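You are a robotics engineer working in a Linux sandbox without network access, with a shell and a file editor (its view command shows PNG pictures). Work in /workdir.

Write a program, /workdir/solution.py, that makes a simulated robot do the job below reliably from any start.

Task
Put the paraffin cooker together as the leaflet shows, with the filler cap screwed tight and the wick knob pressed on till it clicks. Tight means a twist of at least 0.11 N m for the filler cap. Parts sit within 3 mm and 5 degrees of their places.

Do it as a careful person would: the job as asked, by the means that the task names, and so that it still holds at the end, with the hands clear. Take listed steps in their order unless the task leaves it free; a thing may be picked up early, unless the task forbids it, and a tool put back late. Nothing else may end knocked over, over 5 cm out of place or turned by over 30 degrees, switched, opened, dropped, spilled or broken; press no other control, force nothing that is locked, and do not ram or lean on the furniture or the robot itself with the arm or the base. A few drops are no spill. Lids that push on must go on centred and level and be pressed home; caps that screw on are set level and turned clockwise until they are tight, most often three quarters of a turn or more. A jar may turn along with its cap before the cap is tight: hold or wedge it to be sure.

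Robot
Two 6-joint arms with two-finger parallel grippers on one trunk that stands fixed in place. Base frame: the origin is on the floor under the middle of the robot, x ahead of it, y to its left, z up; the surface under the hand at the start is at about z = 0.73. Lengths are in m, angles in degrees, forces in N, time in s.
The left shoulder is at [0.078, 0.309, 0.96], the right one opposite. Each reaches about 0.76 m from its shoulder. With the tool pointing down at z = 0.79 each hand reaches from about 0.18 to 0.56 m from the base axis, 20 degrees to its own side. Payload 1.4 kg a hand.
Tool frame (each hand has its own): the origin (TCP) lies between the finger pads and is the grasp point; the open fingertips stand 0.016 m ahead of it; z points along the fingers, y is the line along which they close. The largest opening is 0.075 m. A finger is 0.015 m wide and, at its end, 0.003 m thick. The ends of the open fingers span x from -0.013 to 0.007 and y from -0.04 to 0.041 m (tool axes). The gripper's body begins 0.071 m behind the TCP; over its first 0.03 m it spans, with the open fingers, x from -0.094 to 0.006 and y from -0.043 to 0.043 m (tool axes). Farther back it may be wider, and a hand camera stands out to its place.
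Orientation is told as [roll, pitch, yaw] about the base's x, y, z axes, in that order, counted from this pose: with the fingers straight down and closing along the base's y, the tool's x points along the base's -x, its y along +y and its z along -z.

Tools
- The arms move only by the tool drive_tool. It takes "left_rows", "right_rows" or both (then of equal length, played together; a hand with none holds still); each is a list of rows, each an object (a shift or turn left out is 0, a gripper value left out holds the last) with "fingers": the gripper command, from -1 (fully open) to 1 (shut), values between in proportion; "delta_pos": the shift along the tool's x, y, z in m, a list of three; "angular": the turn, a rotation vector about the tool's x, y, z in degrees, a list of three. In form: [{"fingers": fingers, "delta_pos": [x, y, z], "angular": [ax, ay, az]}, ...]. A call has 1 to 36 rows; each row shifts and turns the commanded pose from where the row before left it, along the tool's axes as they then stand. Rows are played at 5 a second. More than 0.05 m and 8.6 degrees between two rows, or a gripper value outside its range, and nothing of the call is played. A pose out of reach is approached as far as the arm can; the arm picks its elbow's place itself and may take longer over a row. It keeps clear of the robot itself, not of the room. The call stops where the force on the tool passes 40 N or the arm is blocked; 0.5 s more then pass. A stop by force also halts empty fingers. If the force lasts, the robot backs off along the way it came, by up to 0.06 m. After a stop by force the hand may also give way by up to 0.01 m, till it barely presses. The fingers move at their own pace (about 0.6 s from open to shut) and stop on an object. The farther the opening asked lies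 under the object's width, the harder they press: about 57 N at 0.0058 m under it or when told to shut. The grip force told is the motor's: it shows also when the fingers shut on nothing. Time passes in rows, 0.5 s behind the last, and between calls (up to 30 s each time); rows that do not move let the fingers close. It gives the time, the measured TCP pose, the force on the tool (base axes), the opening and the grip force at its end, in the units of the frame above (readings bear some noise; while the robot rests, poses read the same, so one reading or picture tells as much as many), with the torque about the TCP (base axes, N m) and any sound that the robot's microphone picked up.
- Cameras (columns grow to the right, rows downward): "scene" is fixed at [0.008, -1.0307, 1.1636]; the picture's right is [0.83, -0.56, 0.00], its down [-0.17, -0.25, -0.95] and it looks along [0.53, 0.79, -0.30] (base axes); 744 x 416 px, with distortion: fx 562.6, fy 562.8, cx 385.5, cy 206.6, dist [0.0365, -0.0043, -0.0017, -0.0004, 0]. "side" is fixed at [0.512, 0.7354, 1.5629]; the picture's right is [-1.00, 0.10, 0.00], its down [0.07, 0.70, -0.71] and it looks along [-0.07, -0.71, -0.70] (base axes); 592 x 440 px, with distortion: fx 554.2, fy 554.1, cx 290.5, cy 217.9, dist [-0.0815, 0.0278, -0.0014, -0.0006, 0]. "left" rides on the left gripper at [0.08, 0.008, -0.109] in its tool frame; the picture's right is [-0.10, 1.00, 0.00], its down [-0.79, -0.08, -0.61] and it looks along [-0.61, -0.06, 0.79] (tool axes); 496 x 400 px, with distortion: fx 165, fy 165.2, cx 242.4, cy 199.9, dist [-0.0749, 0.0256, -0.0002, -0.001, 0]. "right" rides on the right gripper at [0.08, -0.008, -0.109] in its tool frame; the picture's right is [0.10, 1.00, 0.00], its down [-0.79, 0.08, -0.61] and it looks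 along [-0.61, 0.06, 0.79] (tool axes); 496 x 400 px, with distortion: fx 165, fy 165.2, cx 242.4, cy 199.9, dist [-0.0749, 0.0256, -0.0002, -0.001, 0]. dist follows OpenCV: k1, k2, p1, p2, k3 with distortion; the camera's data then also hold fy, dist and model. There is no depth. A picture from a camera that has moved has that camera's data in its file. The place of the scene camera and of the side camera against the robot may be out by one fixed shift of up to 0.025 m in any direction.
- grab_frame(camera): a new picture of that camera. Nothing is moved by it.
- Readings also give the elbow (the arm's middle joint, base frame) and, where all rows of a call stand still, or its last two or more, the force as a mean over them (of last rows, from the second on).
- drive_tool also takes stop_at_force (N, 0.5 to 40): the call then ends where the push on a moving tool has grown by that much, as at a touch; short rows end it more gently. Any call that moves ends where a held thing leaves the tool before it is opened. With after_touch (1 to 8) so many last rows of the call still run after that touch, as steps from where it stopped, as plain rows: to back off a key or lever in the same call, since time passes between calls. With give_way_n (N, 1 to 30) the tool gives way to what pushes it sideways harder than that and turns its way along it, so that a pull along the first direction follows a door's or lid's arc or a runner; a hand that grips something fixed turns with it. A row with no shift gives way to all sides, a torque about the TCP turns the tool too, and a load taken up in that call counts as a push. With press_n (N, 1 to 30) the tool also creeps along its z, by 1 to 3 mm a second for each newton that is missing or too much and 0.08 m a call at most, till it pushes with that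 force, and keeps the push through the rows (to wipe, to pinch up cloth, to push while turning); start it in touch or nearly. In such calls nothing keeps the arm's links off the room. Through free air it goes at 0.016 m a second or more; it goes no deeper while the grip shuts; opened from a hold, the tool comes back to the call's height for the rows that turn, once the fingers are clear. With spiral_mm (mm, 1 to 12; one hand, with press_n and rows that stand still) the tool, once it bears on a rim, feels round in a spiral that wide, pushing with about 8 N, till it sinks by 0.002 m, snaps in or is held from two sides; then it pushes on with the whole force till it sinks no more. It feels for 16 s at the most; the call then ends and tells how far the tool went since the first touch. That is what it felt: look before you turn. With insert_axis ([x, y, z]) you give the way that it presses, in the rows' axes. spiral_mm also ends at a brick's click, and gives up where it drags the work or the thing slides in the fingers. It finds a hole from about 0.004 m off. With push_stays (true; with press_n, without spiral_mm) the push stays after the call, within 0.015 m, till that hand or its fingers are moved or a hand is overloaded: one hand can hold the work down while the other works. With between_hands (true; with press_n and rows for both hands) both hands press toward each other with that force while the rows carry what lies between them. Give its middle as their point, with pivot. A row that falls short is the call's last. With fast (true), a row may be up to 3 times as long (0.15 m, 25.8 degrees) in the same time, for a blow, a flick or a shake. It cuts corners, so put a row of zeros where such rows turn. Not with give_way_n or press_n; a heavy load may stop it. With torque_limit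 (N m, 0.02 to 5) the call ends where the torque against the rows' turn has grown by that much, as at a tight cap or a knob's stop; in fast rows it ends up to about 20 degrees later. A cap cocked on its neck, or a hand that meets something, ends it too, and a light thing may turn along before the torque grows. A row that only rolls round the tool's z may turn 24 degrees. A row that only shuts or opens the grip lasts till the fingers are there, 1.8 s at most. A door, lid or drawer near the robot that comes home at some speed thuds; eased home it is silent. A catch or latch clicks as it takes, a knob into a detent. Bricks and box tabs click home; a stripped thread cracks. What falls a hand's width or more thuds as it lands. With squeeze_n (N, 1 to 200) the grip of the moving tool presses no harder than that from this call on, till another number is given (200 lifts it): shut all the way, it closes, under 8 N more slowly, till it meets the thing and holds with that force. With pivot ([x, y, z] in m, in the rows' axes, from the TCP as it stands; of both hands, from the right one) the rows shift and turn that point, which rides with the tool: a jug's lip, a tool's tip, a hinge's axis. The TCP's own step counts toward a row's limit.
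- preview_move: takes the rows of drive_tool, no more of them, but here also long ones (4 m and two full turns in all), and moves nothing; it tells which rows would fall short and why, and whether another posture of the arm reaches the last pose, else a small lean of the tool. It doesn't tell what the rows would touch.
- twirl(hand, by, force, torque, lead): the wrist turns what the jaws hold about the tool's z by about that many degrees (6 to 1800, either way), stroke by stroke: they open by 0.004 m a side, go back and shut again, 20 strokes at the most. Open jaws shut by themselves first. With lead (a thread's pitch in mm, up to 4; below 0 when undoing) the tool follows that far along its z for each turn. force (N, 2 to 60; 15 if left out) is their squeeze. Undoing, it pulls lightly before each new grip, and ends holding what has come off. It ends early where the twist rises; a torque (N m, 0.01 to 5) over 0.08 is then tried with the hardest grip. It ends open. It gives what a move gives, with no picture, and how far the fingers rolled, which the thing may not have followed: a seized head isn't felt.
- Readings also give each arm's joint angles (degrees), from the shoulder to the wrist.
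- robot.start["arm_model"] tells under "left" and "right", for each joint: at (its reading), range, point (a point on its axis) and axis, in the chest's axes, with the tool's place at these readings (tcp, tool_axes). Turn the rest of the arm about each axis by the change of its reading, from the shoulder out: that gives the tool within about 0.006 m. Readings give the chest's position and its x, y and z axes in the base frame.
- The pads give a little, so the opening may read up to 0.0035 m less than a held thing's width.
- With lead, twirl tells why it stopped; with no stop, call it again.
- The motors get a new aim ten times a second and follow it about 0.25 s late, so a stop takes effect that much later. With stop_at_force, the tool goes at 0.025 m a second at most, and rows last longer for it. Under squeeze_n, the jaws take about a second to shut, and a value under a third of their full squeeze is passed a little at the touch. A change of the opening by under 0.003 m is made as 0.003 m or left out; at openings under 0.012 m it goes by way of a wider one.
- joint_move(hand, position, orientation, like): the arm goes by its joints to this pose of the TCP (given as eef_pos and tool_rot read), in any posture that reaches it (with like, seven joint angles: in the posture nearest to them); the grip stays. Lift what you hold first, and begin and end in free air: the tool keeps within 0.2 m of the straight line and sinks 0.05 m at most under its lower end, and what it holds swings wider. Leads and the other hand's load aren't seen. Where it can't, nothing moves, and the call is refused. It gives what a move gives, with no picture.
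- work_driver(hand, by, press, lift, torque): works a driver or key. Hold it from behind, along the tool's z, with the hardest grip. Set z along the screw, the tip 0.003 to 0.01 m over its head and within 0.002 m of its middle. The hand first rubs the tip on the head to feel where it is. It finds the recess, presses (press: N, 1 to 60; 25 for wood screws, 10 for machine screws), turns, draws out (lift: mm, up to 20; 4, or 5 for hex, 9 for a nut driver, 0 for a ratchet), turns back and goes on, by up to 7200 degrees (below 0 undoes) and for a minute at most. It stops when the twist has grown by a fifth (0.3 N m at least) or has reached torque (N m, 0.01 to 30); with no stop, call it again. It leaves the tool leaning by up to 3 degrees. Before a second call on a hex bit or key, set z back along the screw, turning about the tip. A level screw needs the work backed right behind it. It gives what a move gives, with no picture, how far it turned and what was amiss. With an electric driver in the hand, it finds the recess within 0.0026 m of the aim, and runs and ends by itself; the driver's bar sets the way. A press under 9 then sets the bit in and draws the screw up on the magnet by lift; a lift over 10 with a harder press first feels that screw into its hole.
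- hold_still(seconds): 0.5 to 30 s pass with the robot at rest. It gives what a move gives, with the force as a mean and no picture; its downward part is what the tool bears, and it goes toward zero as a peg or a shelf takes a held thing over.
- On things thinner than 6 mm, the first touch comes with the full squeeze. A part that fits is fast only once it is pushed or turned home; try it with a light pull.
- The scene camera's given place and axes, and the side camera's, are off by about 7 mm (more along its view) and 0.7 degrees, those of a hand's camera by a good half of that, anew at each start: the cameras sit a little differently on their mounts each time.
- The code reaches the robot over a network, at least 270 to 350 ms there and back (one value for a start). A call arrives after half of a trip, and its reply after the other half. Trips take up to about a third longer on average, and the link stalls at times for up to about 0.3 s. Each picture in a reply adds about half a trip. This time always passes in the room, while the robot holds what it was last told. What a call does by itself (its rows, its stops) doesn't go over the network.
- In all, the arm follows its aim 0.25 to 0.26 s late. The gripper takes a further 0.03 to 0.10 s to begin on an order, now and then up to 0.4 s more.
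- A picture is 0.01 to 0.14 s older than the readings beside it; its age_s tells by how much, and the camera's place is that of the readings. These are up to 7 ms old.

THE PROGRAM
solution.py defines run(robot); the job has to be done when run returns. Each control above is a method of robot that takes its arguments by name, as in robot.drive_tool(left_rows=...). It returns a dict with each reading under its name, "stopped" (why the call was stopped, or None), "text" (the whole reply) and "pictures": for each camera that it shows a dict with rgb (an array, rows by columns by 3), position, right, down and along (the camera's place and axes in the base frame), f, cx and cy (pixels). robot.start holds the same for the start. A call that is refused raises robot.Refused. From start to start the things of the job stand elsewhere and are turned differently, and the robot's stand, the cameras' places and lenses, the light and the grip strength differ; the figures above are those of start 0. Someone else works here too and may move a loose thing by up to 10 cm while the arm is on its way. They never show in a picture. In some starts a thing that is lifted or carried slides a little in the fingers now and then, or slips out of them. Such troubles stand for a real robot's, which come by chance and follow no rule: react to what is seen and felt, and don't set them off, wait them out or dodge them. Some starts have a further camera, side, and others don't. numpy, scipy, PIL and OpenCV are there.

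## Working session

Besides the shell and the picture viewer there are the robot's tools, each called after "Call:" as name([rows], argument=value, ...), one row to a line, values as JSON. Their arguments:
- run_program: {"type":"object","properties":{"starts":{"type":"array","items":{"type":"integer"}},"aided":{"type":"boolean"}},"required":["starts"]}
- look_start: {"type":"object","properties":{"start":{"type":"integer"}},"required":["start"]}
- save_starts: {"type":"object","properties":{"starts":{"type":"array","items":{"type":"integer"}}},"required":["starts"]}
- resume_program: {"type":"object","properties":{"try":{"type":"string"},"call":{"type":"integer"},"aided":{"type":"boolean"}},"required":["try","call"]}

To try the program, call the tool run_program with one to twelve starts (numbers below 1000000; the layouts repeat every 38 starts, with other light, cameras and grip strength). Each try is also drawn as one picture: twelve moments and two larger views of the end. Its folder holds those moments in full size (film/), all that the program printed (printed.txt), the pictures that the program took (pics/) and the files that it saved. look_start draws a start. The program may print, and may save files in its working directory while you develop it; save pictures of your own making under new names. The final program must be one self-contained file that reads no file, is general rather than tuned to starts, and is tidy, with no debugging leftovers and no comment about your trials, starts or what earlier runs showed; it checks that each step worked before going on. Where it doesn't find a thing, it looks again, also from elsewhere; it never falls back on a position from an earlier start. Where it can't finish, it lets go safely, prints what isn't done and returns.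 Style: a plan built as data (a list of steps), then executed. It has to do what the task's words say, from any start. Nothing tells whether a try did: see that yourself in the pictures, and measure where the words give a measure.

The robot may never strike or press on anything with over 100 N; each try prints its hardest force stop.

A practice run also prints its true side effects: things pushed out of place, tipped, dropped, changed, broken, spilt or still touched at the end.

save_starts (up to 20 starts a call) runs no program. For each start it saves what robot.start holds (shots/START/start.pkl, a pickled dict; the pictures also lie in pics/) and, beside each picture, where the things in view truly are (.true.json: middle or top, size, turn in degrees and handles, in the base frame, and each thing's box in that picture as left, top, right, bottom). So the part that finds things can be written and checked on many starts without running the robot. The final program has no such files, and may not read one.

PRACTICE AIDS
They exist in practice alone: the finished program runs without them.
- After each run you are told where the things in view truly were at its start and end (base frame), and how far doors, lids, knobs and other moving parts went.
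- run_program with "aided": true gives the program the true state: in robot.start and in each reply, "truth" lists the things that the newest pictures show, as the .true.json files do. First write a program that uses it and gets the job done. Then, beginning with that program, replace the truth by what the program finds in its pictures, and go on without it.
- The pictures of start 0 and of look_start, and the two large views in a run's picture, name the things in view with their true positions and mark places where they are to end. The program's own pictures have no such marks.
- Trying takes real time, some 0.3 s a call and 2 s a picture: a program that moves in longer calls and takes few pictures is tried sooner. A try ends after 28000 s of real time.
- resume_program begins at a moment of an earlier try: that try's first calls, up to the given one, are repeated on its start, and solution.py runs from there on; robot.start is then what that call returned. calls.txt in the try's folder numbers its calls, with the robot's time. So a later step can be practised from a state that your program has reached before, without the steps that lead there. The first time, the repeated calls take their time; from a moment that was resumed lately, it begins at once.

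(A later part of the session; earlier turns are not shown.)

```bash
cd /workdir/src; cat geom.py shape.py view.py hand.py parts.py
```

```text
"""Assembles a paraffin cooker with two arms, steering by the hand cameras."""
import collections
import contextlib
import itertools

import cv2
import numpy as np
from scipy.spatial import ConvexHull
from scipy.spatial.distance import cdist

# --------------------------------------------------------------------------- geometry

DEG = np.pi / 180
MM = 1e-3
TABLE = 0.73
UP = np.array([0.0, 0.0, 1.0])


def rot_x(a):
    c, s = np.cos(a), np.sin(a)
    return np.array([[1, 0, 0], [0, c, -s], [0, s, c]])


def rot_y(a):
    c, s = np.cos(a), np.sin(a)
    return np.array([[c, 0, s], [0, 1, 0], [-s, 0, c]])


def rot_z(a):
    c, s = np.cos(a), np.sin(a)
    return np.array([[c, -s, 0], [s, c, 0], [0, 0, 1]])


def rot_of(vector):
    return cv2.Rodrigues(np.array(vector, float))[0]


def vector_of(R):
    v = np.array([R[2, 1] - R[1, 2], R[0, 2] - R[2, 0], R[1, 0] - R[0, 1]]) / 2
    s, c = np.linalg.norm(v), (np.trace(R) - 1) / 2
    if s < 1e-6:
        return v if c > 0 else cv2.Rodrigues(np.array(R, float))[0].ravel()
    return v / s * np.arctan2(s, c)


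def frame(p=(0, 0, 0), R=None):
    T = np.eye(4)
    T[:3, 3] = p
    if R is not None:
        T[:3, :3] = R
    return T


def inverse(T):
    return frame(-T[:3, :3].T @ T[:3, 3], T[:3, :3].T)


def apply(T, points):
    return np.asarray(points, float) @ T[:3, :3].T + T[:3, 3]


def nudge(x):
    """The frame for a shift x[:3] and a turn x[3:]."""
    return frame(x[:3], rot_of(x[3:]))


def shifted(T, by):
    return frame(T[:3, 3] + by, T[:3, :3])


def unit(v):
    return v / (np.linalg.norm(v, axis=-1, keepdims=True) + 1e-12)


def wrap(a, period=2 * np.pi):
    return (a + period / 2) % period - period / 2


def heading(T):
    """The compass direction of a frame whose y axis is level."""
    return np.arctan2(-T[0, 1], T[1, 1])


def tilt_of(T):
    return np.arccos(np.clip(T[2, 2], -1, 1))


def on_table(x, y, turn=0.0):
    return frame((x, y, TABLE), rot_z(turn))


def turned(T, by):
    return T @ frame(R=rot_z(by))


# --------------------------------------------------------------------------- shapes

# Colour directions along which a material stands out from what lies behind it.
ANY, GREEN, RED, DARK, LIGHT, BRASS = range(6)
TINTS = np.array([[0, 0, 0], [-1.0, 0.9, 0.1], [0.7, -1.0, 0.0], [-0.58, -0.58, -0.58],
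                  [0.58, 0.58, 0.58], [0.6, 0.3, -1.0]])


class Lathe:
    """A solid of revolution about an upright axis through `at`.

    The profile (r, z in mm) runs from the bottom outward, up and back in. `marks` has a letter
    for each corner: 's' is an edge where it is on the outline, 'c' is one wherever it is seen,
    '.' is none. A capital makes the outline of the face that follows an edge too, as does '|'.
    """

    def __init__(self, profile, marks, tint=ANY, at=(0, 0)):
        self.rz = np.array(profile, float) * MM
        self.marks, self.tint = marks, tint
        self.at = np.array([at[0], at[1], 0.0]) * MM
        step = np.diff(self.rz, axis=0)
        self.normals = unit(np.c_[step[:, 1], -step[:, 0]])

    def edges(self, eye, spacing):
        """Points, tangents, outward directions and tints of the edges for an eye."""
        e, out = eye - self.at, []
        far, bearing = np.hypot(e[0], e[1]), np.arctan2(e[1], e[0])
        last = len(self.normals) - 1
        for i, ((r, z), mark) in enumerate(zip(self.rz, self.marks)):
            n0, n1 = self.normals[i - 1], self.normals[min(i, last)]
            if mark in 'sScC':
                count = int(np.clip(2 * np.pi * r / spacing, 14, 110))
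                a = (np.arange(count) + 0.5) * 2 * np.pi / count
                radial = np.c_[np.cos(a), np.sin(a), 0 * a]
                dr, dz = radial @ e - r, e[2] - z
                outline = (n0[0] * dr + n0[1] * dz > 0) != (n1[0] * dr + n1[1] * dz > 0)
                keep = outline | (mark in 'cC')
                n = unit(n0 + n1)
                out.append(np.c_[self.at + radial * r + UP * z, -np.sin(a), np.cos(a), 0 * a,
                                 radial * n[0] + UP * n[1], outline * self.tint][keep])
            if mark in 'SC|' and i <= last and abs(n1[0]) > 0.2:
                cosine = (r - n1[1] * (e[2] - z) / n1[0]) / max(far, 1e-9)
                if abs(cosine) < 0.98:
                    r1, z1 = self.rz[i + 1]
                    count = int(np.clip(np.hypot(r1 - r, z1 - z) / spacing, 2, 30))
                    t = ((np.arange(count) + 0.5) / count)[:, None]
                    for a in (bearing + np.arccos(cosine), bearing - np.arccos(cosine)):
                        radial = np.array([np.cos(a), np.sin(a), 0])
                        start, run = self.at + radial * r + UP * z, radial * (r1 - r) + UP * (z1 - z)
                        rest = np.r_[unit(run), radial * n1[0] + UP * n1[1], self.tint]
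                        out.append(np.c_[start + t * run, np.tile(rest, (count, 1))])
        return out

    def first_hit(self, start, run):
        """For each ray start + t * run, the least t > 0 at which it meets the solid."""
        p = start - self.at
        (r0, z0), (dr, dz) = self.rz[:-1].T, np.diff(self.rz, axis=0).T
        dz = np.where(np.abs(dz) < 2e-5, 2e-5, dz)
        k0, k1 = dz * r0 + dr * (p[:, 2:] - z0), dr * run[:, 2:]
        a = dz ** 2 * (run[:, :2] ** 2).sum(1)[:, None] - k1 ** 2
        b = dz ** 2 * (p[:, :2] * run[:, :2]).sum(1)[:, None] - k0 * k1
        c = dz ** 2 * (p[:, :2] ** 2).sum(1)[:, None] - k0 ** 2
        best = np.full(len(p), np.inf)
        with np.errstate(invalid='ignore', divide='ignore'):
            root = np.sqrt(b * b - a * c)
            for t in ((-b - root) / a, (-b + root) / a):
                s = (p[:, 2:] + t * run[:, 2:] - z0) / dz
                best = np.minimum(best, np.where((t > 0) & (s >= 0) & (s <= 1), t, np.inf).min(1))
        return best


class Block:
    """A convex solid, given by its corners in mm; `lines` are pairs of corners that show as edges."""

    def __init__(self, corners, lines=(), tint=ANY):
        self.corners = np.array(corners, float) * MM
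        self.planes = np.unique(ConvexHull(self.corners).equations.round(7), axis=0)
        self.lines, self.tint = lines, tint

    def edges(self, eye, spacing):
        out = []
        for i, j in self.lines:
            a, b = self.corners[i], self.corners[j]
            faces = self.planes[np.abs(self.planes @ np.r_[(a + b) / 2, 1]) < 1e-5]
            facing = faces @ np.r_[eye, 1] > 0
            if facing.any() and not facing.all():
                count = int(np.clip(np.linalg.norm(b - a) / spacing, 2, 30))
                t = ((np.arange(count) + 0.5) / count)[:, None]
                rest = np.r_[unit(b - a), unit(faces[:, :3].sum(0)), self.tint]
                out.append(np.c_[a + t * (b - a), np.tile(rest, (count, 1))])
        return out

    def first_hit(self, start, run, grow=0.0):
        height = start @ self.planes[:, :3].T + self.planes[:, 3] - grow
        slope = run @ self.planes[:, :3].T
        t = -height / np.where(np.abs(slope) < 1e-12, 1e-12, slope)
        enter = np.maximum(np.where(slope < 0, t, -np.inf).max(1), 0)
        leave = np.where(slope >= 0, t, np.inf).min(1)
        return np.where(enter < leave, enter, np.inf)


def box(low, high, turn=0.0, tint=ANY, shows=True):
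    corners = np.array([(x, y, z) for x in (low[0], high[0]) for y in (low[1], high[1])
                        for z in (low[2], high[2])], float)
    lines = [(i, i | bit) for i in range(8) for bit in (1, 2, 4) if not i & bit]
    return Block(corners @ rot_z(turn).T, lines if shows else (), tint)


# --------------------------------------------------------------------------- pictures

def sample(image, uv):
    flat = uv.reshape(-1, 2).astype(np.float32)
    count = len(flat)
    flat = np.r_[flat, np.zeros((-count % 512 or 512, 2), np.float32)].reshape(-1, 512, 2)
    values = cv2.remap(image, flat, None, cv2.INTER_LINEAR, borderMode=cv2.BORDER_REPLICATE)
    return values.reshape(-1, image.shape[2])[:count].reshape(uv.shape[:-1] + image.shape[2:])


class Picture:
    """One camera picture with its lens; points are given in the camera's frame."""

    def __init__(self, data):
        self.rgb = np.asarray(data['rgb'], np.float32)
        self.smooth = cv2.GaussianBlur(self.rgb, (0, 0), 0.6)
        self.focal = np.array([data['f'], data.get('fy', data['f'])], float)
        self.centre = np.array([data['cx'], data['cy']], float)
        self.dist = np.array(data.get('dist', [0] * 5), float)
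        u, _, vt = np.linalg.svd(np.array([data['right'], data['down'], data['along']], float).T)
        self.told = frame(data['position'], u @ vt)

    def project(self, X):
        z = np.maximum(X[..., 2], 1e-3)
        x, y = X[..., 0] / z, X[..., 1] / z
        k1, k2, p1, p2, k3 = self.dist
        r = x * x + y * y
        q = np.minimum(r, 4.5)
        k = 1 + q * (k1 + q * (k2 + q * k3))
        return np.stack([x * k + 2 * p1 * x * y + p2 * (r + 2 * x * x),
                         y * k + p1 * (r + 2 * y * y) + 2 * p2 * x * y], -1) * self.focal + self.centre

    def inside(self, uv, margin=4):
        rows, columns = self.rgb.shape[:2]
        return ((uv >= margin) & (uv < [columns - 1 - margin, rows - 1 - margin])).all(-1)

    def sample(self, uv):
        return sample(self.smooth, uv)

    def across(self, X, tangent, outward):
        """Picture places of edge points and the edges' outward normals there."""
        uv = self.project(X)
        t = unit(self.project(X + 1e-4 * tangent) - uv)
        n = np.stack([t[..., 1], -t[..., 0]], -1)
        side = ((self.project(X + 1e-4 * outward) - uv) * n).sum(-1, keepdims=True)
        return uv, np.where(side < 0, -n, n)

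    def contrast(self, uv, normal, tint, offsets):
        """How strong an edge of the right colour is at each offset along the normals."""
        steps = np.r_[offsets[0] - 0.5, offsets, offsets[-1] + 0.5]
        places = uv[:, None] + normal[:, None] * steps[:, None]
        along = 0.8 * np.c_[-normal[:, 1], normal[:, 0]][:, None]
        values = (self.sample(places + along) + self.sample(places - along)) / 2
        return edge_strength(values[:, :-2] - values[:, 2:], tint[:, None])


def edge_strength(step, tint):
    """The part of a colour step (inside less outside) that speaks for an edge of this tint."""
    return np.where(tint == ANY, np.linalg.norm(step, axis=-1), (step * TINTS[tint]).sum(-1) * 1.5)


def hidden(solids, points, eye):
    """Which points the solids hide from the eye; all in the solids' frame."""
    run = eye - points
    out = np.zeros(len(points), bool)
    for solid in solids:
        out |= solid.first_hit(points, run) < 1
    return out


def edge_points(solids, eye, spacing):
    """The edge points of a shape that the shape itself leaves in view."""
    rows = [r for solid in solids for r in solid.edges(eye, spacing)]
    if not rows:
        return np.zeros((0, 10))
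    E = np.concatenate(rows)
    return E[~hidden(solids, E[:, :3] + 0.4 * MM * E[:, 6:9], eye)]


# --------------------------------------------------------------------------- the hand's shape

WIDEST = 0.075
# Cuts through a finger, in mm in the tool frame: z, least x, thickness.
FINGER = np.array([(16, -11, 3), (0, -24, 6), (-20, -37, 11), (-40, -57, 19), (-59, -92, 25), (-71, -92, 25)])
FINGER_FRONT = 7
FINGERTIP = np.array([(FINGER_FRONT, 0, 16), (FINGER[0, 1], 0, 16)]) * MM
PINCH = np.array([-1.0, 0.0, 6.0]) * MM


def hand_blocks(opening):
    """Convex pieces of the gripper in the tool frame, for telling what it hides."""
    blocks = [box((-94, -45, -101), (8, 45, -60), shows=False),
              box((-80, -31, -230), (-13, 31, -101), shows=False)]
    for side in (-1, 1):
        for pair in zip(FINGER, FINGER[1:]):
            blocks.append(Block([(x, side * (opening / MM / 2 + y), z) for z, back, thick in pair
                                 for x in (back, FINGER_FRONT) for y in (0, thick)]))
    return blocks


def hand_balls(opening, camera_side):
    """Balls (x, y, z, radius) that fill the fingers, the gripper's body, the wrist and the camera."""
    balls = []
    for z in (14.5, 11, 7, 2, -4, -11, -19, -28, -38, -50, -62):
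        back, thick = (np.interp(-z, -FINGER[:, 0], FINGER[:, k]) for k in (1, 2))
        r = thick / 2
        for x in np.linspace(back + r, FINGER_FRONT - r, int(np.clip((FINGER_FRONT - back) / thick, 2, 4))):
            balls += [(x, side * (opening / MM / 2 + r), z, r) for side in (-1, 1)]
    balls += [(x, y, z, 15) for x in (-81, -56, -31, -6) for y in (-32, 0, 32) for z in (-74, -89)]
    balls += [(-46, 0, z, 37) for z in (-120, -150, -180, -210)]
    balls += [(x, 0, -122, 10) for x in (10, 30, 50)] + [(87, 8 * camera_side, -118, 17)]
    return np.array(balls, float) * MM


def finger_edges():
    """Points on the outline of the open fingers, as the hand's camera sees it."""
    heights = np.array([16.4, 8, 0, -10, -20, -30, -40])
    inner = np.c_[[-10.5, -18.3, -24.1, -30.2, -36.4, -42.6], np.full(6, 39.1), heights[:6]]
    outer = np.c_[[5.7, 5.7, 6.1, 5.9, 6.7, 6.4, 6.9], [40.8, 42.3, 43.5, 45.2, 48.3, 53.1, 56.5], heights]
    rows = []
    for side in (-1, 1):
        for line, outward in ((inner * [1, side, 1], -side), (outer * [1, side, 1], side)):
            for a, b in zip(line, line[1:]):
                rows += [np.r_[(a + t * (b - a)) * MM, unit(b - a), 0, outward, 0, DARK] for t in (0.25, 0.75)]
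        rows.append(np.r_[np.array([5.7, 40 * side, 16.4]) * MM, 0, 1, 0, 0, 0, 1, DARK])
    return np.array(rows)


# --------------------------------------------------------------------------- the parts

class Grip:
    """A way to hold a part; lengths in mm.

    The fingers, `width` apart, reach down to `tip` over the part's foot. They pinch at `ahead` and
    `aside` of its axis, seen along the hand's heading, and stand off by `gap` while they are open.
    """

    def __init__(self, width, tip, gap=9, ahead=0, aside=0, square=False):
        self.width, self.tip = width * MM, tip * MM
        self.opening = min((width + 2 * gap) * MM, WIDEST)
        self.offset = np.array([ahead, aside, 0]) * MM
        self.square = square
        self.release = max(width + 8, 13) * MM

    def holds(self, opening):
        return max(self.width - 0.005, 0.001) < opening < self.width + 0.003

    def tool(self, foot, yaw, lean):
        """The tool's frame for this grip on an upright part."""
        R = attitude(yaw, lean)
        height = self.tip - ((FINGERTIP - PINCH) @ R[2]).min()
        return frame(foot + rot_z(yaw) @ self.offset + height * UP - R @ PINCH, R)


class Falls:
    """How a part can lie: `tilts` of its axis in degrees, and `grips` whose `tip` is the pinch's place on the axis.

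    Let go up to `spare` degrees short of a lesser tilt, it drops into that. A `reversible` part is the same end
    for end. The ends of others are told by `marks`, points (x, y, z, tint) on the surface, or by the radius `rim`
    of an edge that only the underside has.
    """

    def __init__(self, tilts=(), spare=0, grips=(), reversible=False, marks=(), rim=0):
        self.tilts, self.spare, self.grips = np.array([0, *tilts]) * DEG, spare * DEG, grips
        self.reversible, self.marks, self.rim = reversible, np.reshape(marks, (-1, 4)) * [MM, MM, MM, 1], rim * MM

    def lesser(self, tilt):
        return list(self.tilts[self.tilts < tilt - 30 * DEG])


class Kind:
    """What one sort of thing looks like, what room it takes and how it is held.

    `spots` are points (x, y, z, tint) of a telling colour. `bulk` lists upright rings (x, y, inner
    radius, outer radius, foot, top) and `slabs` boxes (least corner, greatest corner), all in mm.
    `keyed` things repeat only every quarter turn.
    """

    def __init__(self, radius, height, solids, spots=(), bulk=None, slabs=(), grips=(), falls=Falls(), keyed=False):
        self.radius, self.height = radius * MM, height * MM
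        self.solids, self.grips, self.falls, self.keyed = solids, grips, falls, keyed
        self.spots = np.reshape(spots, (-1, 4)) * [MM, MM, MM, 1]
        self.middle = UP * self.height / 2
        self.solid = not slabs
        self.size = np.hypot(self.radius, self.height / 2) * 1.05
        rings = [(0, 0, 0, radius, 0, height)] if bulk is None else bulk
        rows = [(x, y, (z0 + z1) / 2, (r1 - r0) / 2 if r0 else r1, 1e4, (z1 - z0) / 2, (r1 + r0) / 2 if r0 else 0)
                for x, y, r0, r1, z0, z1 in rings]
        rows += [(*np.add(low, high) / 2, *np.subtract(high, low) / 2, -1) for low, high in slabs]
        self.bulk = np.array(rows, float) * MM
        self.core = self.bulk[:, :3] + np.maximum(self.bulk[:, 6:], 0) * [1, 0, 0]
        hull = [(0, 0, 0, radius, 0, height)] if slabs else rings
        self.balls = MM * np.array([spot for x, y, _, r, z0, z1 in hull for z in np.linspace(z0, z1, 2 + int((z1 - z0) / 40))
                                    for spot in ring(r, z, 0, int(np.clip(r / 2.5, 8, 28)), (x, y))])

    def resting(self, tilt):
        """Its frame when it leans toward x by `tilt` on a level top, with its middle over the origin."""
        if not tilt:
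            return np.eye(4)
        r, z = self.solids[0].rz.T
        return frame((-self.middle[2] * np.sin(tilt), 0, (r * np.sin(tilt) - z * np.cos(tilt)).max()), rot_y(tilt))

    def attitudes(self, tilt):
        """Its frames at this tilt on the table, in all directions that look different."""
        turns = range(0, 180 if self.falls.reversible else 360, 15) if np.sin(tilt) > 0.2 else [0]
        return [on_table(0, 0, turn * DEG) @ self.resting(tilt) for turn in turns]

    def reversed(self, T):
        """The frame T with the ends changed over."""
        return T @ frame(self.height * UP, rot_x(np.pi))


def ring(radius, height, value, count=6, at=(0, 0)):
    return [(at[0] + radius * np.cos(a), at[1] + radius * np.sin(a), height, value)
            for a in np.arange(count) * 2 * np.pi / count]


def tube(inner, outer, height):
    return Lathe([(inner, 0), (outer, 0), (outer, height), (inner, height), (inner, 0)], '.Scc.')


def puck(radius, height):
    return Lathe([(0, 0.3), (radius, 0.3), (radius, height - 0.4), (0, height - 0.4)], '.Ss.')


def rod(at=(0, 0), foot=0):
    return Lathe(np.add([(0, 0), (4, 0), (6, 2), (6, 123), (4, 125), (0, 125)], (0, foot)), '.sS.s.', ANY, at)


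NECK, SPINDLE = (0, 76.9), (-76.9, 0)
SOCKETS = [(56.55 * x, 56.55 * y) for x in (1, -1) for y in (1, -1)]
IN_SOCKET = (80, 75, 49.5)
RACK_HOLES = [(x, 0) for x in (-67.5, -22.5, 22.5, 67.5)]
IN_RACK = (31, 28, 6)

GREEN_RING = Kind(99, 50, [], ring(80, 38, GREEN, 16))
TANK_BODY = Kind(99, 53, [Lathe([(0, 0), (88, 0), (95.8, 6), (99.2, 22), (97.3, 41.6), (92.7, 51.4), (50, 53),
                                 (50, 64.5)], '..ssss..', GREEN)], ring(88, 45, GREEN, 16),
                 bulk=[(0, 0, 60, 99, 0, 20)])
BARE_TANK = Kind(99, 86, [
    *TANK_BODY.solids,
    Lathe([(50, 64.5), (54.8, 64.5), (54.8, 74.8), (52, 74.8), (52, 68), (26.5, 68), (26.5, 73.5), (23.6, 73.5),
           (23.6, 52), (17.9, 52), (17.9, 72.2), (13.2, 72.2), (13.2, 82.7), (0, 82.7)], '..c....c..c.s.')])
TANK = Kind(99, 86, [
    *BARE_TANK.solids,
    Lathe([(12.4, 50), (12.4, 78.4), (9.4, 78.4), (9.4, 50)], '|cc.', ANY, NECK),
    Lathe([(6.6, 50), (6.6, 70.3), (2.2, 70.3), (2.2, 86), (0, 86)], '|c|s.', ANY, SPINDLE),
    *(Lathe([(9.6, 50), (9.6, 75), (6.3, 75), (6.3, 50)], '|cc.', ANY, at) for at in SOCKETS)],
    spots=ring(8, 66, BRASS, 6, NECK) + ring(3, 62, BRASS, 3, SPINDLE),
    bulk=[(0, 0, 0, 99, 0, 53), (0, 0, 0, 55, 0, 75), (0, 0, 0, 14, 0, 83), (*NECK, 0, 12.5, 0, 79),
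          (*SPINDLE, 0, 6.6, 0, 86), *((*at, 0, 9.6, 0, 75) for at in SOCKETS)], keyed=True)
STRAINER = Kind(12, 32, [Lathe([(0, 0.4), (8.4, 0.4), (8.4, 22), (11.7, 22), (11.7, 32), (7, 32), (7, 3), (0, 3)],
                               '.S.Scc..')], ring(9, 31, LIGHT),
                bulk=[(0, 0, 0, 8.5, 0, 22), (0, 0, 0, 12, 22, 32)], grips=[Grip(24, 22.5)],
                falls=Falls((81.5, 180), 10, [Grip(24, 27)]))
KNOB = Kind(15, 19, [puck(14.4, 19)], ring(9, 15, DARK), grips=[Grip(30, 4)],
            falls=Falls((90, 180), 24, [Grip(30, 9.5)], rim=2.8))
CAP = Kind(17, 23, [puck(16.7, 23)], ring(11, 19, RED), grips=[Grip(34, 5)],
           falls=Falls((90, 180), 24, [Grip(34, 11.5)], rim=12.8))
CARRIER = Kind(22.6, 38, [Lathe([(18.2, 0), (22.6, 0), (22.6, 23), (22.6, 38), (18.2, 38), (18.2, 0)], '.SCcc.')],
               ring(20.4, 37, LIGHT), grips=[Grip(45, 27)],
               falls=Falls((90, 180), 20, [Grip(45, 19)],
                           marks=ring(20.4, -0.5, BRASS, 12) + ring(23, 8, BRASS, 12)
                           + ring(23, 30, LIGHT, 12) + ring(20.4, 38.5, LIGHT, 12)))
INNER_TUBE = Kind(18, 85, [tube(14.6, 17.8, 85)], ring(12, 70, DARK), grips=[Grip(36, 50)],
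                  falls=Falls((90,), 8, [Grip(36, 44), Grip(36, 67)], reversible=True))
OUTER_TUBE = Kind(30, 84, [tube(26.8, 29.9, 84)], ring(24, 70, DARK), grips=[Grip(60, 52)],
                  falls=Falls((90,), 14, [Grip(60, 44), Grip(60, 67)], reversible=True))
JACKET = Kind(50, 94, [tube(47.2, 49.9, 94.2)], bulk=[(0, 0, 47, 50, 0, 94)],
              grips=[Grip(3, 72, gap=6, aside=y) for y in (-48.5, 48.5)],
              falls=Falls((90,), 20, [Grip(5.5, z, gap=9, ahead=x, aside=y) for z, x in ((86, 0), (78, 12), (93, 0))
                                      for y in (-48.5, 48.5)], reversible=True))
SPREADER = Kind(24, 27, [Lathe([(0, 0), (13, 0), (13, 10.4), (23.5, 10.4), (23.5, 12.4), (6.2, 12.4), (6.2, 26.5),
                                (0, 26.5)], '...ss|c.')], ring(16, 12, BRASS),
                bulk=[(0, 0, 0, 13, 0, 10), (0, 0, 0, 24, 10, 12.5), (0, 0, 0, 6, 0, 27)], grips=[Grip(12, 15)],
                falls=Falls((141, 180), 66, [Grip(47, 11.4)], rim=13))
LEG = Kind(6, 125, [rod()], grips=[Grip(12, 98)], falls=Falls((90,), 0, [Grip(12, 108)], reversible=True))
TOP = Kind(99, 28, [Lathe([(55.7, 11.6), (98.5, 11.6), (98.5, 28.5), (96, 28.5), (96, 15), (55.7, 15), (55.7, 11.6)],
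                          'sSs..s.', GREEN)], ring(77, 15, GREEN, 12),
           bulk=[(0, 0, 55, 99, 0, 15), (0, 0, 95, 99, 0, 28)],
           grips=[Grip(44, 4, aside=y) for y in (-77, 77)], keyed=True)
TOP_SOCKETS = Kind(90, 12, [Lathe([(0, 0), (9.6, 0), (9.6, 11.6)], '.S.', DARK, at) for at in SOCKETS])
TOP_ASIDE = Kind(99, 28, [*TOP_SOCKETS.solids, Lathe([(0, 11.6), (98.5, 11.6), (98.5, 28.5), (0, 28.5)], '.Ss.', DARK)])
POT_STAND = Kind(92.5, 30.5, [Lathe([(85, 0), (92.5, 0), (92.5, 8.5), (85, 8.5), (85, 0)], 'ssss.', DARK),
                              *(box((33, -3, 2), (87, 3, 30.5), k * np.pi / 2, DARK) for k in range(4))],
                 ring(88.5, 4, DARK, 12), bulk=[(0, 0, 85, 92.5, 0, 8.5)],
                 slabs=[((33, -3, 0), (87, 3, 30.5)), ((-87, -3, 0), (-33, 3, 30.5)),
                        ((-3, 33, 0), (3, 87, 30.5)), ((-3, -87, 0), (3, -33, 30.5))],
                 grips=[Grip(6, 8, ahead=x, square=True) for x in (-50, 45)], keyed=True)
RACK_BLOCK = box((-89, -17, 0), (89, 17, 28))
RACK = Kind(92, 28, [RACK_BLOCK, *(Lathe([(7.5, 28), (6.4, 28), (6.4, 20)], '.c.', ANY, at) for at in RACK_HOLES)],
            bulk=[], slabs=[((-90, -18, 0), (90, 18, 29))], keyed=True)
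FULL_RACK = Kind(92, 131, [RACK_BLOCK, *(rod(at, IN_RACK[2]) for at in RACK_HOLES)], keyed=True)
PACK = Kind(80, 36, [box((-75, -27.5, 0), (75, 27.5, 36))], [(x, y, 34, BRASS) for x in (-60, 0, 60) for y in (-21, 21)],
            bulk=[], slabs=[((-77, -29, 0), (77, 29, 38))], keyed=True)
LEAFLET = Kind(225, 262, [Block([(x + dx, y, z) for dx in (0, 2) for y in (-210, 210) for x, z in ((-74, 4), (74, 261))],
                                [(0, 1), (0, 2), (1, 3), (2, 3)], LIGHT)],
               [(x, y, z, LIGHT) for x, z in ((-69, 13), (-30, 80), (69, 252)) for y in (-200, 200)], bulk=[],
               slabs=[((-76 + 19 * k, -212, 0), (110, 212, 37 + 33 * k)) for k in range(8)], keyed=True)
ROBOT_STAND = Kind(1, 1, [], bulk=[(60, y, 0, 68, 0, 270) for y in (-300, 300)],
                   slabs=[((-120, -480, 0), (163, 480, 152))])
```

```bash
cd /workdir/src; cat arm.py track.py
```

```text
# --------------------------------------------------------------------------- the arms

UPPER, FORE, LINK, NOSE, OFFSET, BEND = 0.264, 0.2523, 0.074, 0.1664, 0.044, 13.76 * DEG
DOWN = np.diag([-1.0, 1.0, -1.0])
LOWEST = np.array([-140, -80, 22, -85, -84, -113]) * DEG
HIGHEST = np.array([140, 115, 170, 85, 84, 113]) * DEG
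STRETCHED = 28 * DEG  # the elbow's true angle under which the arm gets unsteady
STIFFNESS = np.array([400, 400, 220, 18, 18, 18])  # N m / rad


def attitude(yaw, lean):
    """The tool's axes, fingers closing on a level line and leaning away from the camera."""
    return rot_z(yaw) @ rot_y(-lean) @ DOWN


class Arm:
    """Kinematics of one arm, and its errors as the tracker has estimated them.

    `errors` holds the joints' offsets (6), the base's shift and turn (6), the give of four joints
    under their load (4), the camera's seat (6) and what is left over in the present pose (6).
    """

    SPREAD = np.r_[np.array([1.2, 1.2, 1.2, 2.8, 1.8, 2.3]) * DEG, 0.03, 0.015, 0.006,
                   np.array([0.7, 1.0, 1.2]) * DEG, np.array([0.1, 0.2, 0.5, 0.3]) * DEG,
                   0.0025, 0.003, 0.006, np.full(3, 0.4 * DEG), np.full(3, 0.0006), np.full(3, 0.2 * DEG)]
    SEAT, REST = slice(16, 22), slice(22, 28)

    def __init__(self, name):
        self.name = name
        self.side = 1 if name == 'left' else -1
        self.base = np.array([0.06, 0.3 * self.side, 0.96])
        self.errors = np.zeros(28)
        self.errors[12:16] = np.array([0.03, 0.12, 0.5, 0.3]) * DEG
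        self.slots = self.mount = self.reading = self.seen_at = None
        self.opening = 0.075

    def chain(self, q):
        """The tool's frame and the places of shoulder, elbow and the two wrist joints."""
        A = rot_z(q[0])
        joints = [self.base + 0.02 * A[:, 0]]
        for a, length in ((q[1], UPPER), (q[1] + q[2] - BEND, FORE), (q[1] + q[2] + q[3], LINK)):
            joints.append(joints[-1] + length * (np.sin(a) * A[:, 0] + np.cos(a) * UP))
        R = A @ rot_y(q[1] + q[2] + q[3] - np.pi) @ rot_x(q[4]) @ DOWN @ rot_z(q[5])
        return frame(joints[-1] + NOSE * R[:, 2] + OFFSET * R[:, 0], R), np.array(joints)

    def solve(self, T):
        """Joint angles for a tool frame, and their least room to a limit (below 0: out of reach)."""
        R = T[:3, :3]
        w = T[:3, 3] - NOSE * R[:, 2] - OFFSET * R[:, 0] - self.base
        bearing = np.arctan2(w[1], w[0])
        local = rot_z(-bearing) @ R
        sway = np.arcsin(np.clip(local[1, 2], -1, 1))
        pitch = np.arctan2(local[0, 2], local[2, 2]) % (2 * np.pi)
        M = (rot_y(pitch - np.pi) @ rot_x(sway) @ DOWN).T @ local
        r, z = np.hypot(w[0], w[1]) - 0.02 - LINK * np.sin(pitch), w[2] - LINK * np.cos(pitch)
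        cosine = (r * r + z * z - UPPER ** 2 - FORE ** 2) / (2 * UPPER * FORE)
        fold = np.arccos(np.clip(cosine, -1, 1))
        lift = np.arctan2(r, z) - np.arctan2(FORE * np.sin(fold), UPPER + FORE * np.cos(fold))
        q = np.array([bearing, lift, fold + BEND, pitch - lift - fold - BEND, sway, np.arctan2(M[1, 0], M[0, 0])])
        return q, self.room(q) - max(abs(cosine) - 1, 0) * 10

    @staticmethod
    def room(q):
        """The least angle to a joint's limit; near full stretch the elbow's counts for less."""
        return min(((q - LOWEST) * [1, 1, 0.3, 1, 1, 1]).min(), (HIGHEST - q).min())

    def footing(self, errors):
        return frame(self.base) @ nudge(errors[6:12]) @ frame(-self.base)

    def actual(self, reading, errors=None):
        """Where the tool truly is when it reads so."""
        e = self.errors if errors is None else errors
        q = self.solve(reading)[0]
        tool, joints = self.chain(q)
        centres = np.r_[(joints[:-1] + joints[1:]) / 2, [joints[3], apply(tool, (-0.04, 0, -0.09))]]
        weights = -9.81 * np.array([1.5, 1.0, 0.45, 0.4, 0.7])[:, None] * UP
        across = rot_z(q[0])[:, 1]
        axes = (across, across, across, rot_z(q[0]) @ rot_y(q[1] + q[2] + q[3] - np.pi)[:, 0])
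        load = np.array([np.cross(centres[j:] - joints[j], weights[j:]).sum(0) @ axes[j] for j in range(4)])
        bent = q + e[:6] + np.r_[0, e[12:16] * (load - [8.0, 5.0, 0.4, 0.0]), 0]
        return self.footing(e) @ self.chain(bent)[0] @ inverse(tool) @ reading @ nudge(e[self.REST])

    def reading_for(self, T):
        """What the tool has to read in order to be truly at T."""
        reading = T
        for _ in range(3):
            reading = reading @ inverse(self.actual(reading)) @ T
        return reading

    def posture(self, T):
        """Roughly the joint readings that put the tool truly at T, and their room to the limits."""
        q, room = self.solve(inverse(self.footing(self.errors)) @ T)
        q = q - self.errors[:6]
        if room < -5 * DEG:
            return q, room
        stretch = self.solve(T)[0][2] - STRETCHED if q[2] < 75 * DEG else np.inf
        return q, min(self.room(q), room + 5 * DEG, 0.3 * stretch)

    def balls(self, q, load):
        """Balls that fill the forearm, the wrist's motor and `load` (in the tool frame) at these joint readings."""
        q = q + self.errors[:6]
        tool, joints = self.chain(q)
        motor = joints[3] + rot_z(q[0]) @ rot_y(q[1] + q[2] + q[3]) @ (-0.06, 0, 0)
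        links = [joints[1], (joints[1] + joints[2]) / 2, joints[2], joints[3], motor]
        places = apply(self.footing(self.errors), np.r_[apply(tool, load[:, :3]), links])
        return np.c_[places, np.r_[load[:, 3], np.full(len(links), 0.045)]]

    @property
    def tool(self):
        return self.actual(self.reading)

    @property
    def eye(self):
        """The camera's frame in the tool's."""
        return self.mount @ nudge(self.errors[self.SEAT])


# --------------------------------------------------------------------------- tracking

def adjoint(T):
    R, (x, y, z) = T[:3, :3], T[:3, 3]
    return np.block([[R, np.array([[0, -z, y], [z, 0, -x], [-y, x, 0]]) @ R], [np.zeros((3, 3)), R]])


def twist(T):
    return np.r_[T[:3, 3], vector_of(T[:3, :3])]


def spread_of(sideways, upward, tilt, turn):
    """Standard deviations of a pose, from mm and degrees."""
    return np.array([sideways * MM, sideways * MM, upward * MM, tilt * DEG, tilt * DEG, turn * DEG])


class Thing:
    """A rigid thing; its pose is told in its parent: an arm's tool, another thing, or the base."""

    def __init__(self, name, kind):
        self.name, self.kind = name, kind
        self.parent = self.pose = self.slots = None
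        self.lost, self.fell = True, False

    def lose(self, fell=False):
        """From now on the pose only tells where the thing was last."""
        self.parent, self.pose, self.lost = None, self.world, True
        self.fell |= fell

    @property
    def world(self):
        if self.parent is None:
            return self.pose
        return (self.parent.tool if isinstance(self.parent, Arm) else self.parent.world) @ self.pose

    @property
    def place(self):
        return self.world[:3, 3]

    @property
    def lies(self):
        return tilt_of(self.world) > 30 * DEG

    @property
    def tilts(self):
        """The tilts that it may have; only a fall turns it right over."""
        return [tilt for tilt in self.kind.falls.tilts if self.fell or tilt < 170 * DEG]

    def doubt(self, spread, about):
        """The covariance in the thing's frame for a spread in level axes through one of its points."""
        A = adjoint(frame(about, self.world[:3, :3].T))
        return A @ np.diag(spread ** 2) @ A.T


class Shot:
    """A hand camera's picture with the readings that go with it."""

    def __init__(self, arm, data):
        self.arm, self.picture = arm, Picture(data)
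        if arm.mount is None:
            arm.mount = inverse(arm.reading) @ self.picture.told
        self.reading = arm.reading = self.picture.told @ inverse(arm.mount)
        self.blocks = hand_blocks(arm.opening)

    @property
    def camera(self):
        return self.arm.actual(self.reading) @ self.arm.eye

    def blocked(self, X, grow=0.003):
        """Which points (camera frame) are out of the picture or behind the gripper."""
        out = ~self.picture.inside(self.picture.project(X), 5) | (X[:, 2] < 0.42 * np.linalg.norm(X, axis=1))
        eye = self.arm.eye
        points = apply(eye, X)
        near = np.flatnonzero(~out & (points[:, 0] - eye[0, 3] < -0.45 * (points[:, 2] - eye[2, 3])))
        for block in self.blocks if len(near) else ():
            out[near] |= block.first_hit(points[near], eye[:3, 3] - points[near], grow) < 1
        return out


class Fit:
    """How a shape's edges sit in one picture: a correction to its pose, and how well they agree."""

    def __init__(self, shift, information=None, pull=None, quality=0.0, count=0):
        self.shift, self.information, self.pull = shift, information, pull
        self.quality, self.count = quality, count


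def edge_offsets(picture, uv, normal, tint, width):
    """How far along its normal each edge point finds its edge, and how surely."""
    reach = max(2, round(2.5 * width))
    offsets = np.arange(-reach, reach + 0.01, 0.5)
    strength = picture.contrast(uv, normal, tint, offsets)
    a, b, c = strength[:, :-2], strength[:, 1:-1], strength[:, 2:]
    peak = np.where((b > a) & (b >= c) & (b > 5), b, 0)
    place = offsets[1:-1] + np.clip(0.25 * (a - c) / np.minimum(a - 2 * b + c, -1e-6), -0.3, 0.3)
    weight = peak / (peak + 15) * np.exp(-place ** 2 / (2 * width ** 2)) * peak / (peak.max(1, keepdims=True) + 1e-6)
    total = weight.sum(1)
    return (weight * place).sum(1) / (total + 1e-9), total / (total + 0.25)


def fit_edges(picture, pose, points_for, prior, middle):
    """Moves a pose (camera frame) onto the picture's edges, as far as its covariance allows."""
    def in_picture(E, T):
        X = apply(T, E[:, :3])
        uv, normal = picture.across(X, E[:, 3:6] @ T[:3, :3].T, E[:, 6:9] @ T[:3, :3].T)
        return X, uv, normal

    def motion(P, T):
        ways = np.concatenate([np.tile(np.eye(3), (len(P), 1, 1)), np.cross(np.eye(3)[None], P[:, None])], 1)
        X = apply(T, P)
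        return (picture.project(X[:, None] + 1e-5 * ways @ T[:3, :3].T) - picture.project(X)[:, None]) / 1e-5

    shift = np.zeros(6)
    E = points_for(pose)
    if len(E) < 10:
        return Fit(shift, count=len(E))
    G = motion(np.array([middle]), pose)[0].T
    wander = G @ prior @ G.T
    sigma = np.sqrt(np.linalg.eigvalsh(wander)[1])
    left = prior
    if sigma > 0.9:
        steps = np.arange(-1, 1.01, 1 / np.clip(np.ceil(3.5 * sigma), 4, 24)) * min(3.5 * sigma, 36)
        moves = np.stack(np.meshgrid(steps, steps), -1).reshape(-1, 2)
        some = E[::len(E) // 120 + 1]
        _, uv, normal = in_picture(some, pose)
        at = uv + moves[:, None]
        strength = edge_strength(picture.sample(at - 1.3 * normal) - picture.sample(at + 1.3 * normal),
                                 some[None, :, 9].astype(int))
        cost = (moves @ np.linalg.inv(wander + np.eye(2)) * moves).sum(1)
        gain = prior @ G.T @ np.linalg.inv(wander + 0.05 * np.eye(2))
        shift = gain @ moves[np.argmax((strength / (np.abs(strength) + 25)).mean(1) - 0.006 * cost)]
        left = prior - gain @ G @ prior
    ways = motion(E[:, :3], pose)
    width = np.clip(np.sqrt(np.einsum('nik,ij,njk->n', ways, left, ways).mean()), 1.3, 4.0)
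    stiffness = np.linalg.inv(prior)
    widths = np.r_[np.geomspace(width, 0.8, int(4 + 2 * width)), 0.8, 0.8]
    for i, width in enumerate(widths):
        T = pose @ nudge(shift)
        if i % 4 == 0:
            E = points_for(T)
            if len(E) < 10:
                return Fit(shift, count=len(E))
        _, uv, normal = in_picture(E, T)
        offset, weight = edge_offsets(picture, uv, normal, E[:, 9].astype(int), width)
        # Blur swells or shrinks an outline as a whole, so that is fitted along with the pose.
        J = np.c_[(motion(E[:, :3], T) * normal[:, None]).sum(-1), np.ones(len(E))]
        H, g = J.T @ (J * weight[:, None]), J.T @ (weight * offset)
        swell = H[6, 6] + 1 / 0.3 ** 2
        information = H[:6, :6] - np.outer(H[:6, 6], H[:6, 6]) / swell
        pull = g[:6] - H[:6, 6] * g[6] / swell + information @ shift
        shift = np.linalg.solve(information + stiffness, pull)
    return Fit(shift, information, pull, weight.mean(), len(E))


class Tracker:
    """A Kalman filter over the arms' errors and the poses of the things."""

    def __init__(self, arms, things):
        self.arms, self.things = arms, things
        used = 0
        for item in [*arms, *things]:
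            size = 28 if isinstance(item, Arm) else 6
            item.slots = slice(used, used + size)
            used += size
        self.cov = np.zeros((used, used))
        for arm in arms:
            self.cov[arm.slots, arm.slots] = np.diag(Arm.SPREAD ** 2)
            # Straight ahead of the shoulder the errors of the joints and of the base cancel in position.
            for row in self.sensitivity(arm, frame(arm.base + (0.35, 0, -0.06), DOWN))[:3]:
                self.constrain(row, 0, 0.002)

    def state(self):
        return (self.cov.copy(), [arm.errors.copy() for arm in self.arms],
                [(thing.parent, thing.pose, thing.lost) for thing in self.things])

    def restore(self, state):
        self.cov = state[0].copy()
        for arm, errors in zip(self.arms, state[1]):
            arm.errors = errors.copy()
        for thing, known in zip(self.things, state[2]):
            thing.parent, thing.pose, thing.lost = known

    def put(self, thing, parent, pose, spread):
        thing.parent, thing.pose, thing.lost = parent, pose, False
        self.cov[thing.slots, :] = self.cov[:, thing.slots] = 0
        self.loosen(thing, spread)

    def loosen(self, thing, spread, about=(0, 0, 0)):
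        self.cov[thing.slots, thing.slots] += thing.doubt(spread, about)

    def loosen_along(self, thing, shift):
        self.cov[thing.slots, thing.slots][:3, :3] += np.outer(shift, shift)

    def turn(self, thing, by):
        """Turns a thing's frame about its axis, keeping what is known about where it stands."""
        thing.pose, A = turned(thing.pose, by), np.eye(len(self.cov))
        A[thing.slots, thing.slots] = adjoint(frame(R=rot_z(-by)))
        self.cov = A @ self.cov @ A.T

    def known(self):
        return [thing for thing in self.things if not thing.lost]

    def arrive(self, arm, reading):
        """Forgets the arm's leftover error, the more the farther it has moved."""
        if arm.seen_at is not None:
            moved = twist(inverse(arm.seen_at) @ reading)
            keep = np.exp(-np.linalg.norm(moved[:3]) / 0.12 - np.linalg.norm(moved[3:]) / 0.4) * 0.97
            rest = slice(arm.slots.stop - 6, arm.slots.stop)
            arm.errors[Arm.REST] *= keep
            self.cov[rest, :] *= keep
            self.cov[:, rest] *= keep
            self.cov[rest, rest] += np.diag(Arm.SPREAD[Arm.REST] ** 2) * (1 - keep ** 2)
        arm.seen_at = reading

    def sensitivity(self, item, reading=None):
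        """How the state moves a tool or a thing, in its own frame."""
        J = np.zeros((6, len(self.cov)))
        if isinstance(item, Arm):
            reading = item.reading if reading is None else reading
            back = inverse(item.actual(reading))
            for k in range(16):
                errors = item.errors.copy()
                errors[k] += 1e-5
                J[:, item.slots.start + k] = twist(back @ item.actual(reading, errors)) / 1e-5
            J[:, item.slots.stop - 6:item.slots.stop] = np.eye(6)
            return J
        if item.parent is not None:
            J += adjoint(inverse(item.pose)) @ self.sensitivity(item.parent)
        J[:, item.slots] += np.eye(6)
        return J

    def correct(self, J, information, pull):
        """Takes in a measurement of J @ state, given by its information and information * value."""
        PJ = self.cov @ J.T
        gain = PJ @ np.linalg.inv(np.eye(len(J)) + information @ J @ PJ)
        step = gain @ pull
        self.cov = self.cov - gain @ information @ PJ.T
        self.cov = (self.cov + self.cov.T) / 2
        for arm in self.arms:
            arm.errors = arm.errors + step[arm.slots]
        for thing in self.known():
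            thing.pose = thing.pose @ nudge(step[thing.slots])

    def reparent(self, thing, parent):
        """Leaves a thing where it is but lets it go with another parent from now on."""
        world, J = thing.world, self.sensitivity(thing)
        thing.parent, thing.pose = parent, np.eye(4)
        thing.pose = inverse(thing.world) @ world
        if parent is not None:
            J -= adjoint(inverse(thing.pose)) @ self.sensitivity(parent)
        A = np.eye(len(self.cov))
        A[thing.slots] = J
        self.cov = A @ self.cov @ A.T

    def covered(self, camera, X, but):
        """Which points (camera frame) lie behind other things."""
        out = np.zeros(len(X), bool)
        for other in self.known():
            if other is not but:
                T = inverse(other.world) @ camera
                points, eye = apply(T, X), T[:3, 3]
                run = eye - points
                t = np.clip(((other.kind.middle - points) * run).sum(1) / (run * run).sum(1), 0, 1)
                near = np.linalg.norm(points + t[:, None] * run - other.kind.middle, axis=1) < other.kind.size
                if near.any():
                    out[near] |= hidden(other.kind.solids, points[near] + 0.003 * run[near], eye)
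        return out

    def points_in_view(self, shot, thing, pose, camera):
        eye = inverse(pose)[:3, 3]
        E = edge_points(thing.kind.solids, eye, 2.5 * np.linalg.norm(eye - thing.kind.middle) / shot.picture.focal[0])
        E = E[~shot.blocked(apply(pose, E[:, :3]), 0.001 if thing.parent is shot.arm else 0.003)]
        return E[~self.covered(camera, apply(pose, E[:, :3] + 0.4 * MM * E[:, 6:9]), thing)]

    def measure(self, shot, thing, slack=None):
        """Fits a thing to a picture without changing the state."""
        arm, camera = shot.arm, shot.camera
        pose = inverse(camera) @ thing.world
        seen = adjoint(inverse(arm.eye)) @ self.sensitivity(arm, shot.reading)
        seen[:, arm.slots.start + 16:arm.slots.start + 22] += np.eye(6)
        J = self.sensitivity(thing) - adjoint(inverse(pose)) @ seen
        floor = thing.doubt(spread_of(0.12, 0.2, 0.15, 0.15), thing.kind.middle)
        prior = J @ self.cov @ J.T + floor + (0 if slack is None else thing.doubt(slack, thing.kind.middle))
        fit = fit_edges(shot.picture, pose, lambda T: self.points_in_view(shot, thing, T, camera),
                        prior, thing.kind.middle)
        fit.J, fit.floor = J, floor
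        fit.surprise = np.sqrt(fit.shift @ np.linalg.solve(prior, fit.shift))
        return fit

    def accept(self, fit):
        blunt = np.linalg.inv(np.eye(6) + fit.information @ fit.floor)
        self.correct(fit.J, blunt @ fit.information, blunt @ fit.pull)

    def constrain(self, row, change, spread):
        """Takes in that `row` @ state has to change by this much."""
        self.correct(row[None], np.array([[spread ** -2]]), np.array([change / spread ** 2]))

    def seat_camera(self, shot):
        """Learns how the camera sits on the hand from the outline of the open fingers."""
        arm, E = shot.arm, finger_edges()
        J = np.zeros((6, len(self.cov)))
        J[:, arm.slots.start + 16:arm.slots.start + 22] = -adjoint(arm.eye)
        floor = np.diag(spread_of(0.5, 0.7, 0.3, 0.3) ** 2)
        fit = fit_edges(shot.picture, inverse(arm.eye), lambda T: E, J @ self.cov @ J.T + floor, np.zeros(3))
        fit.J, fit.floor = J, floor
        if fit.quality > 0.5:
            self.accept(fit)
        return fit.quality > 0.5
```

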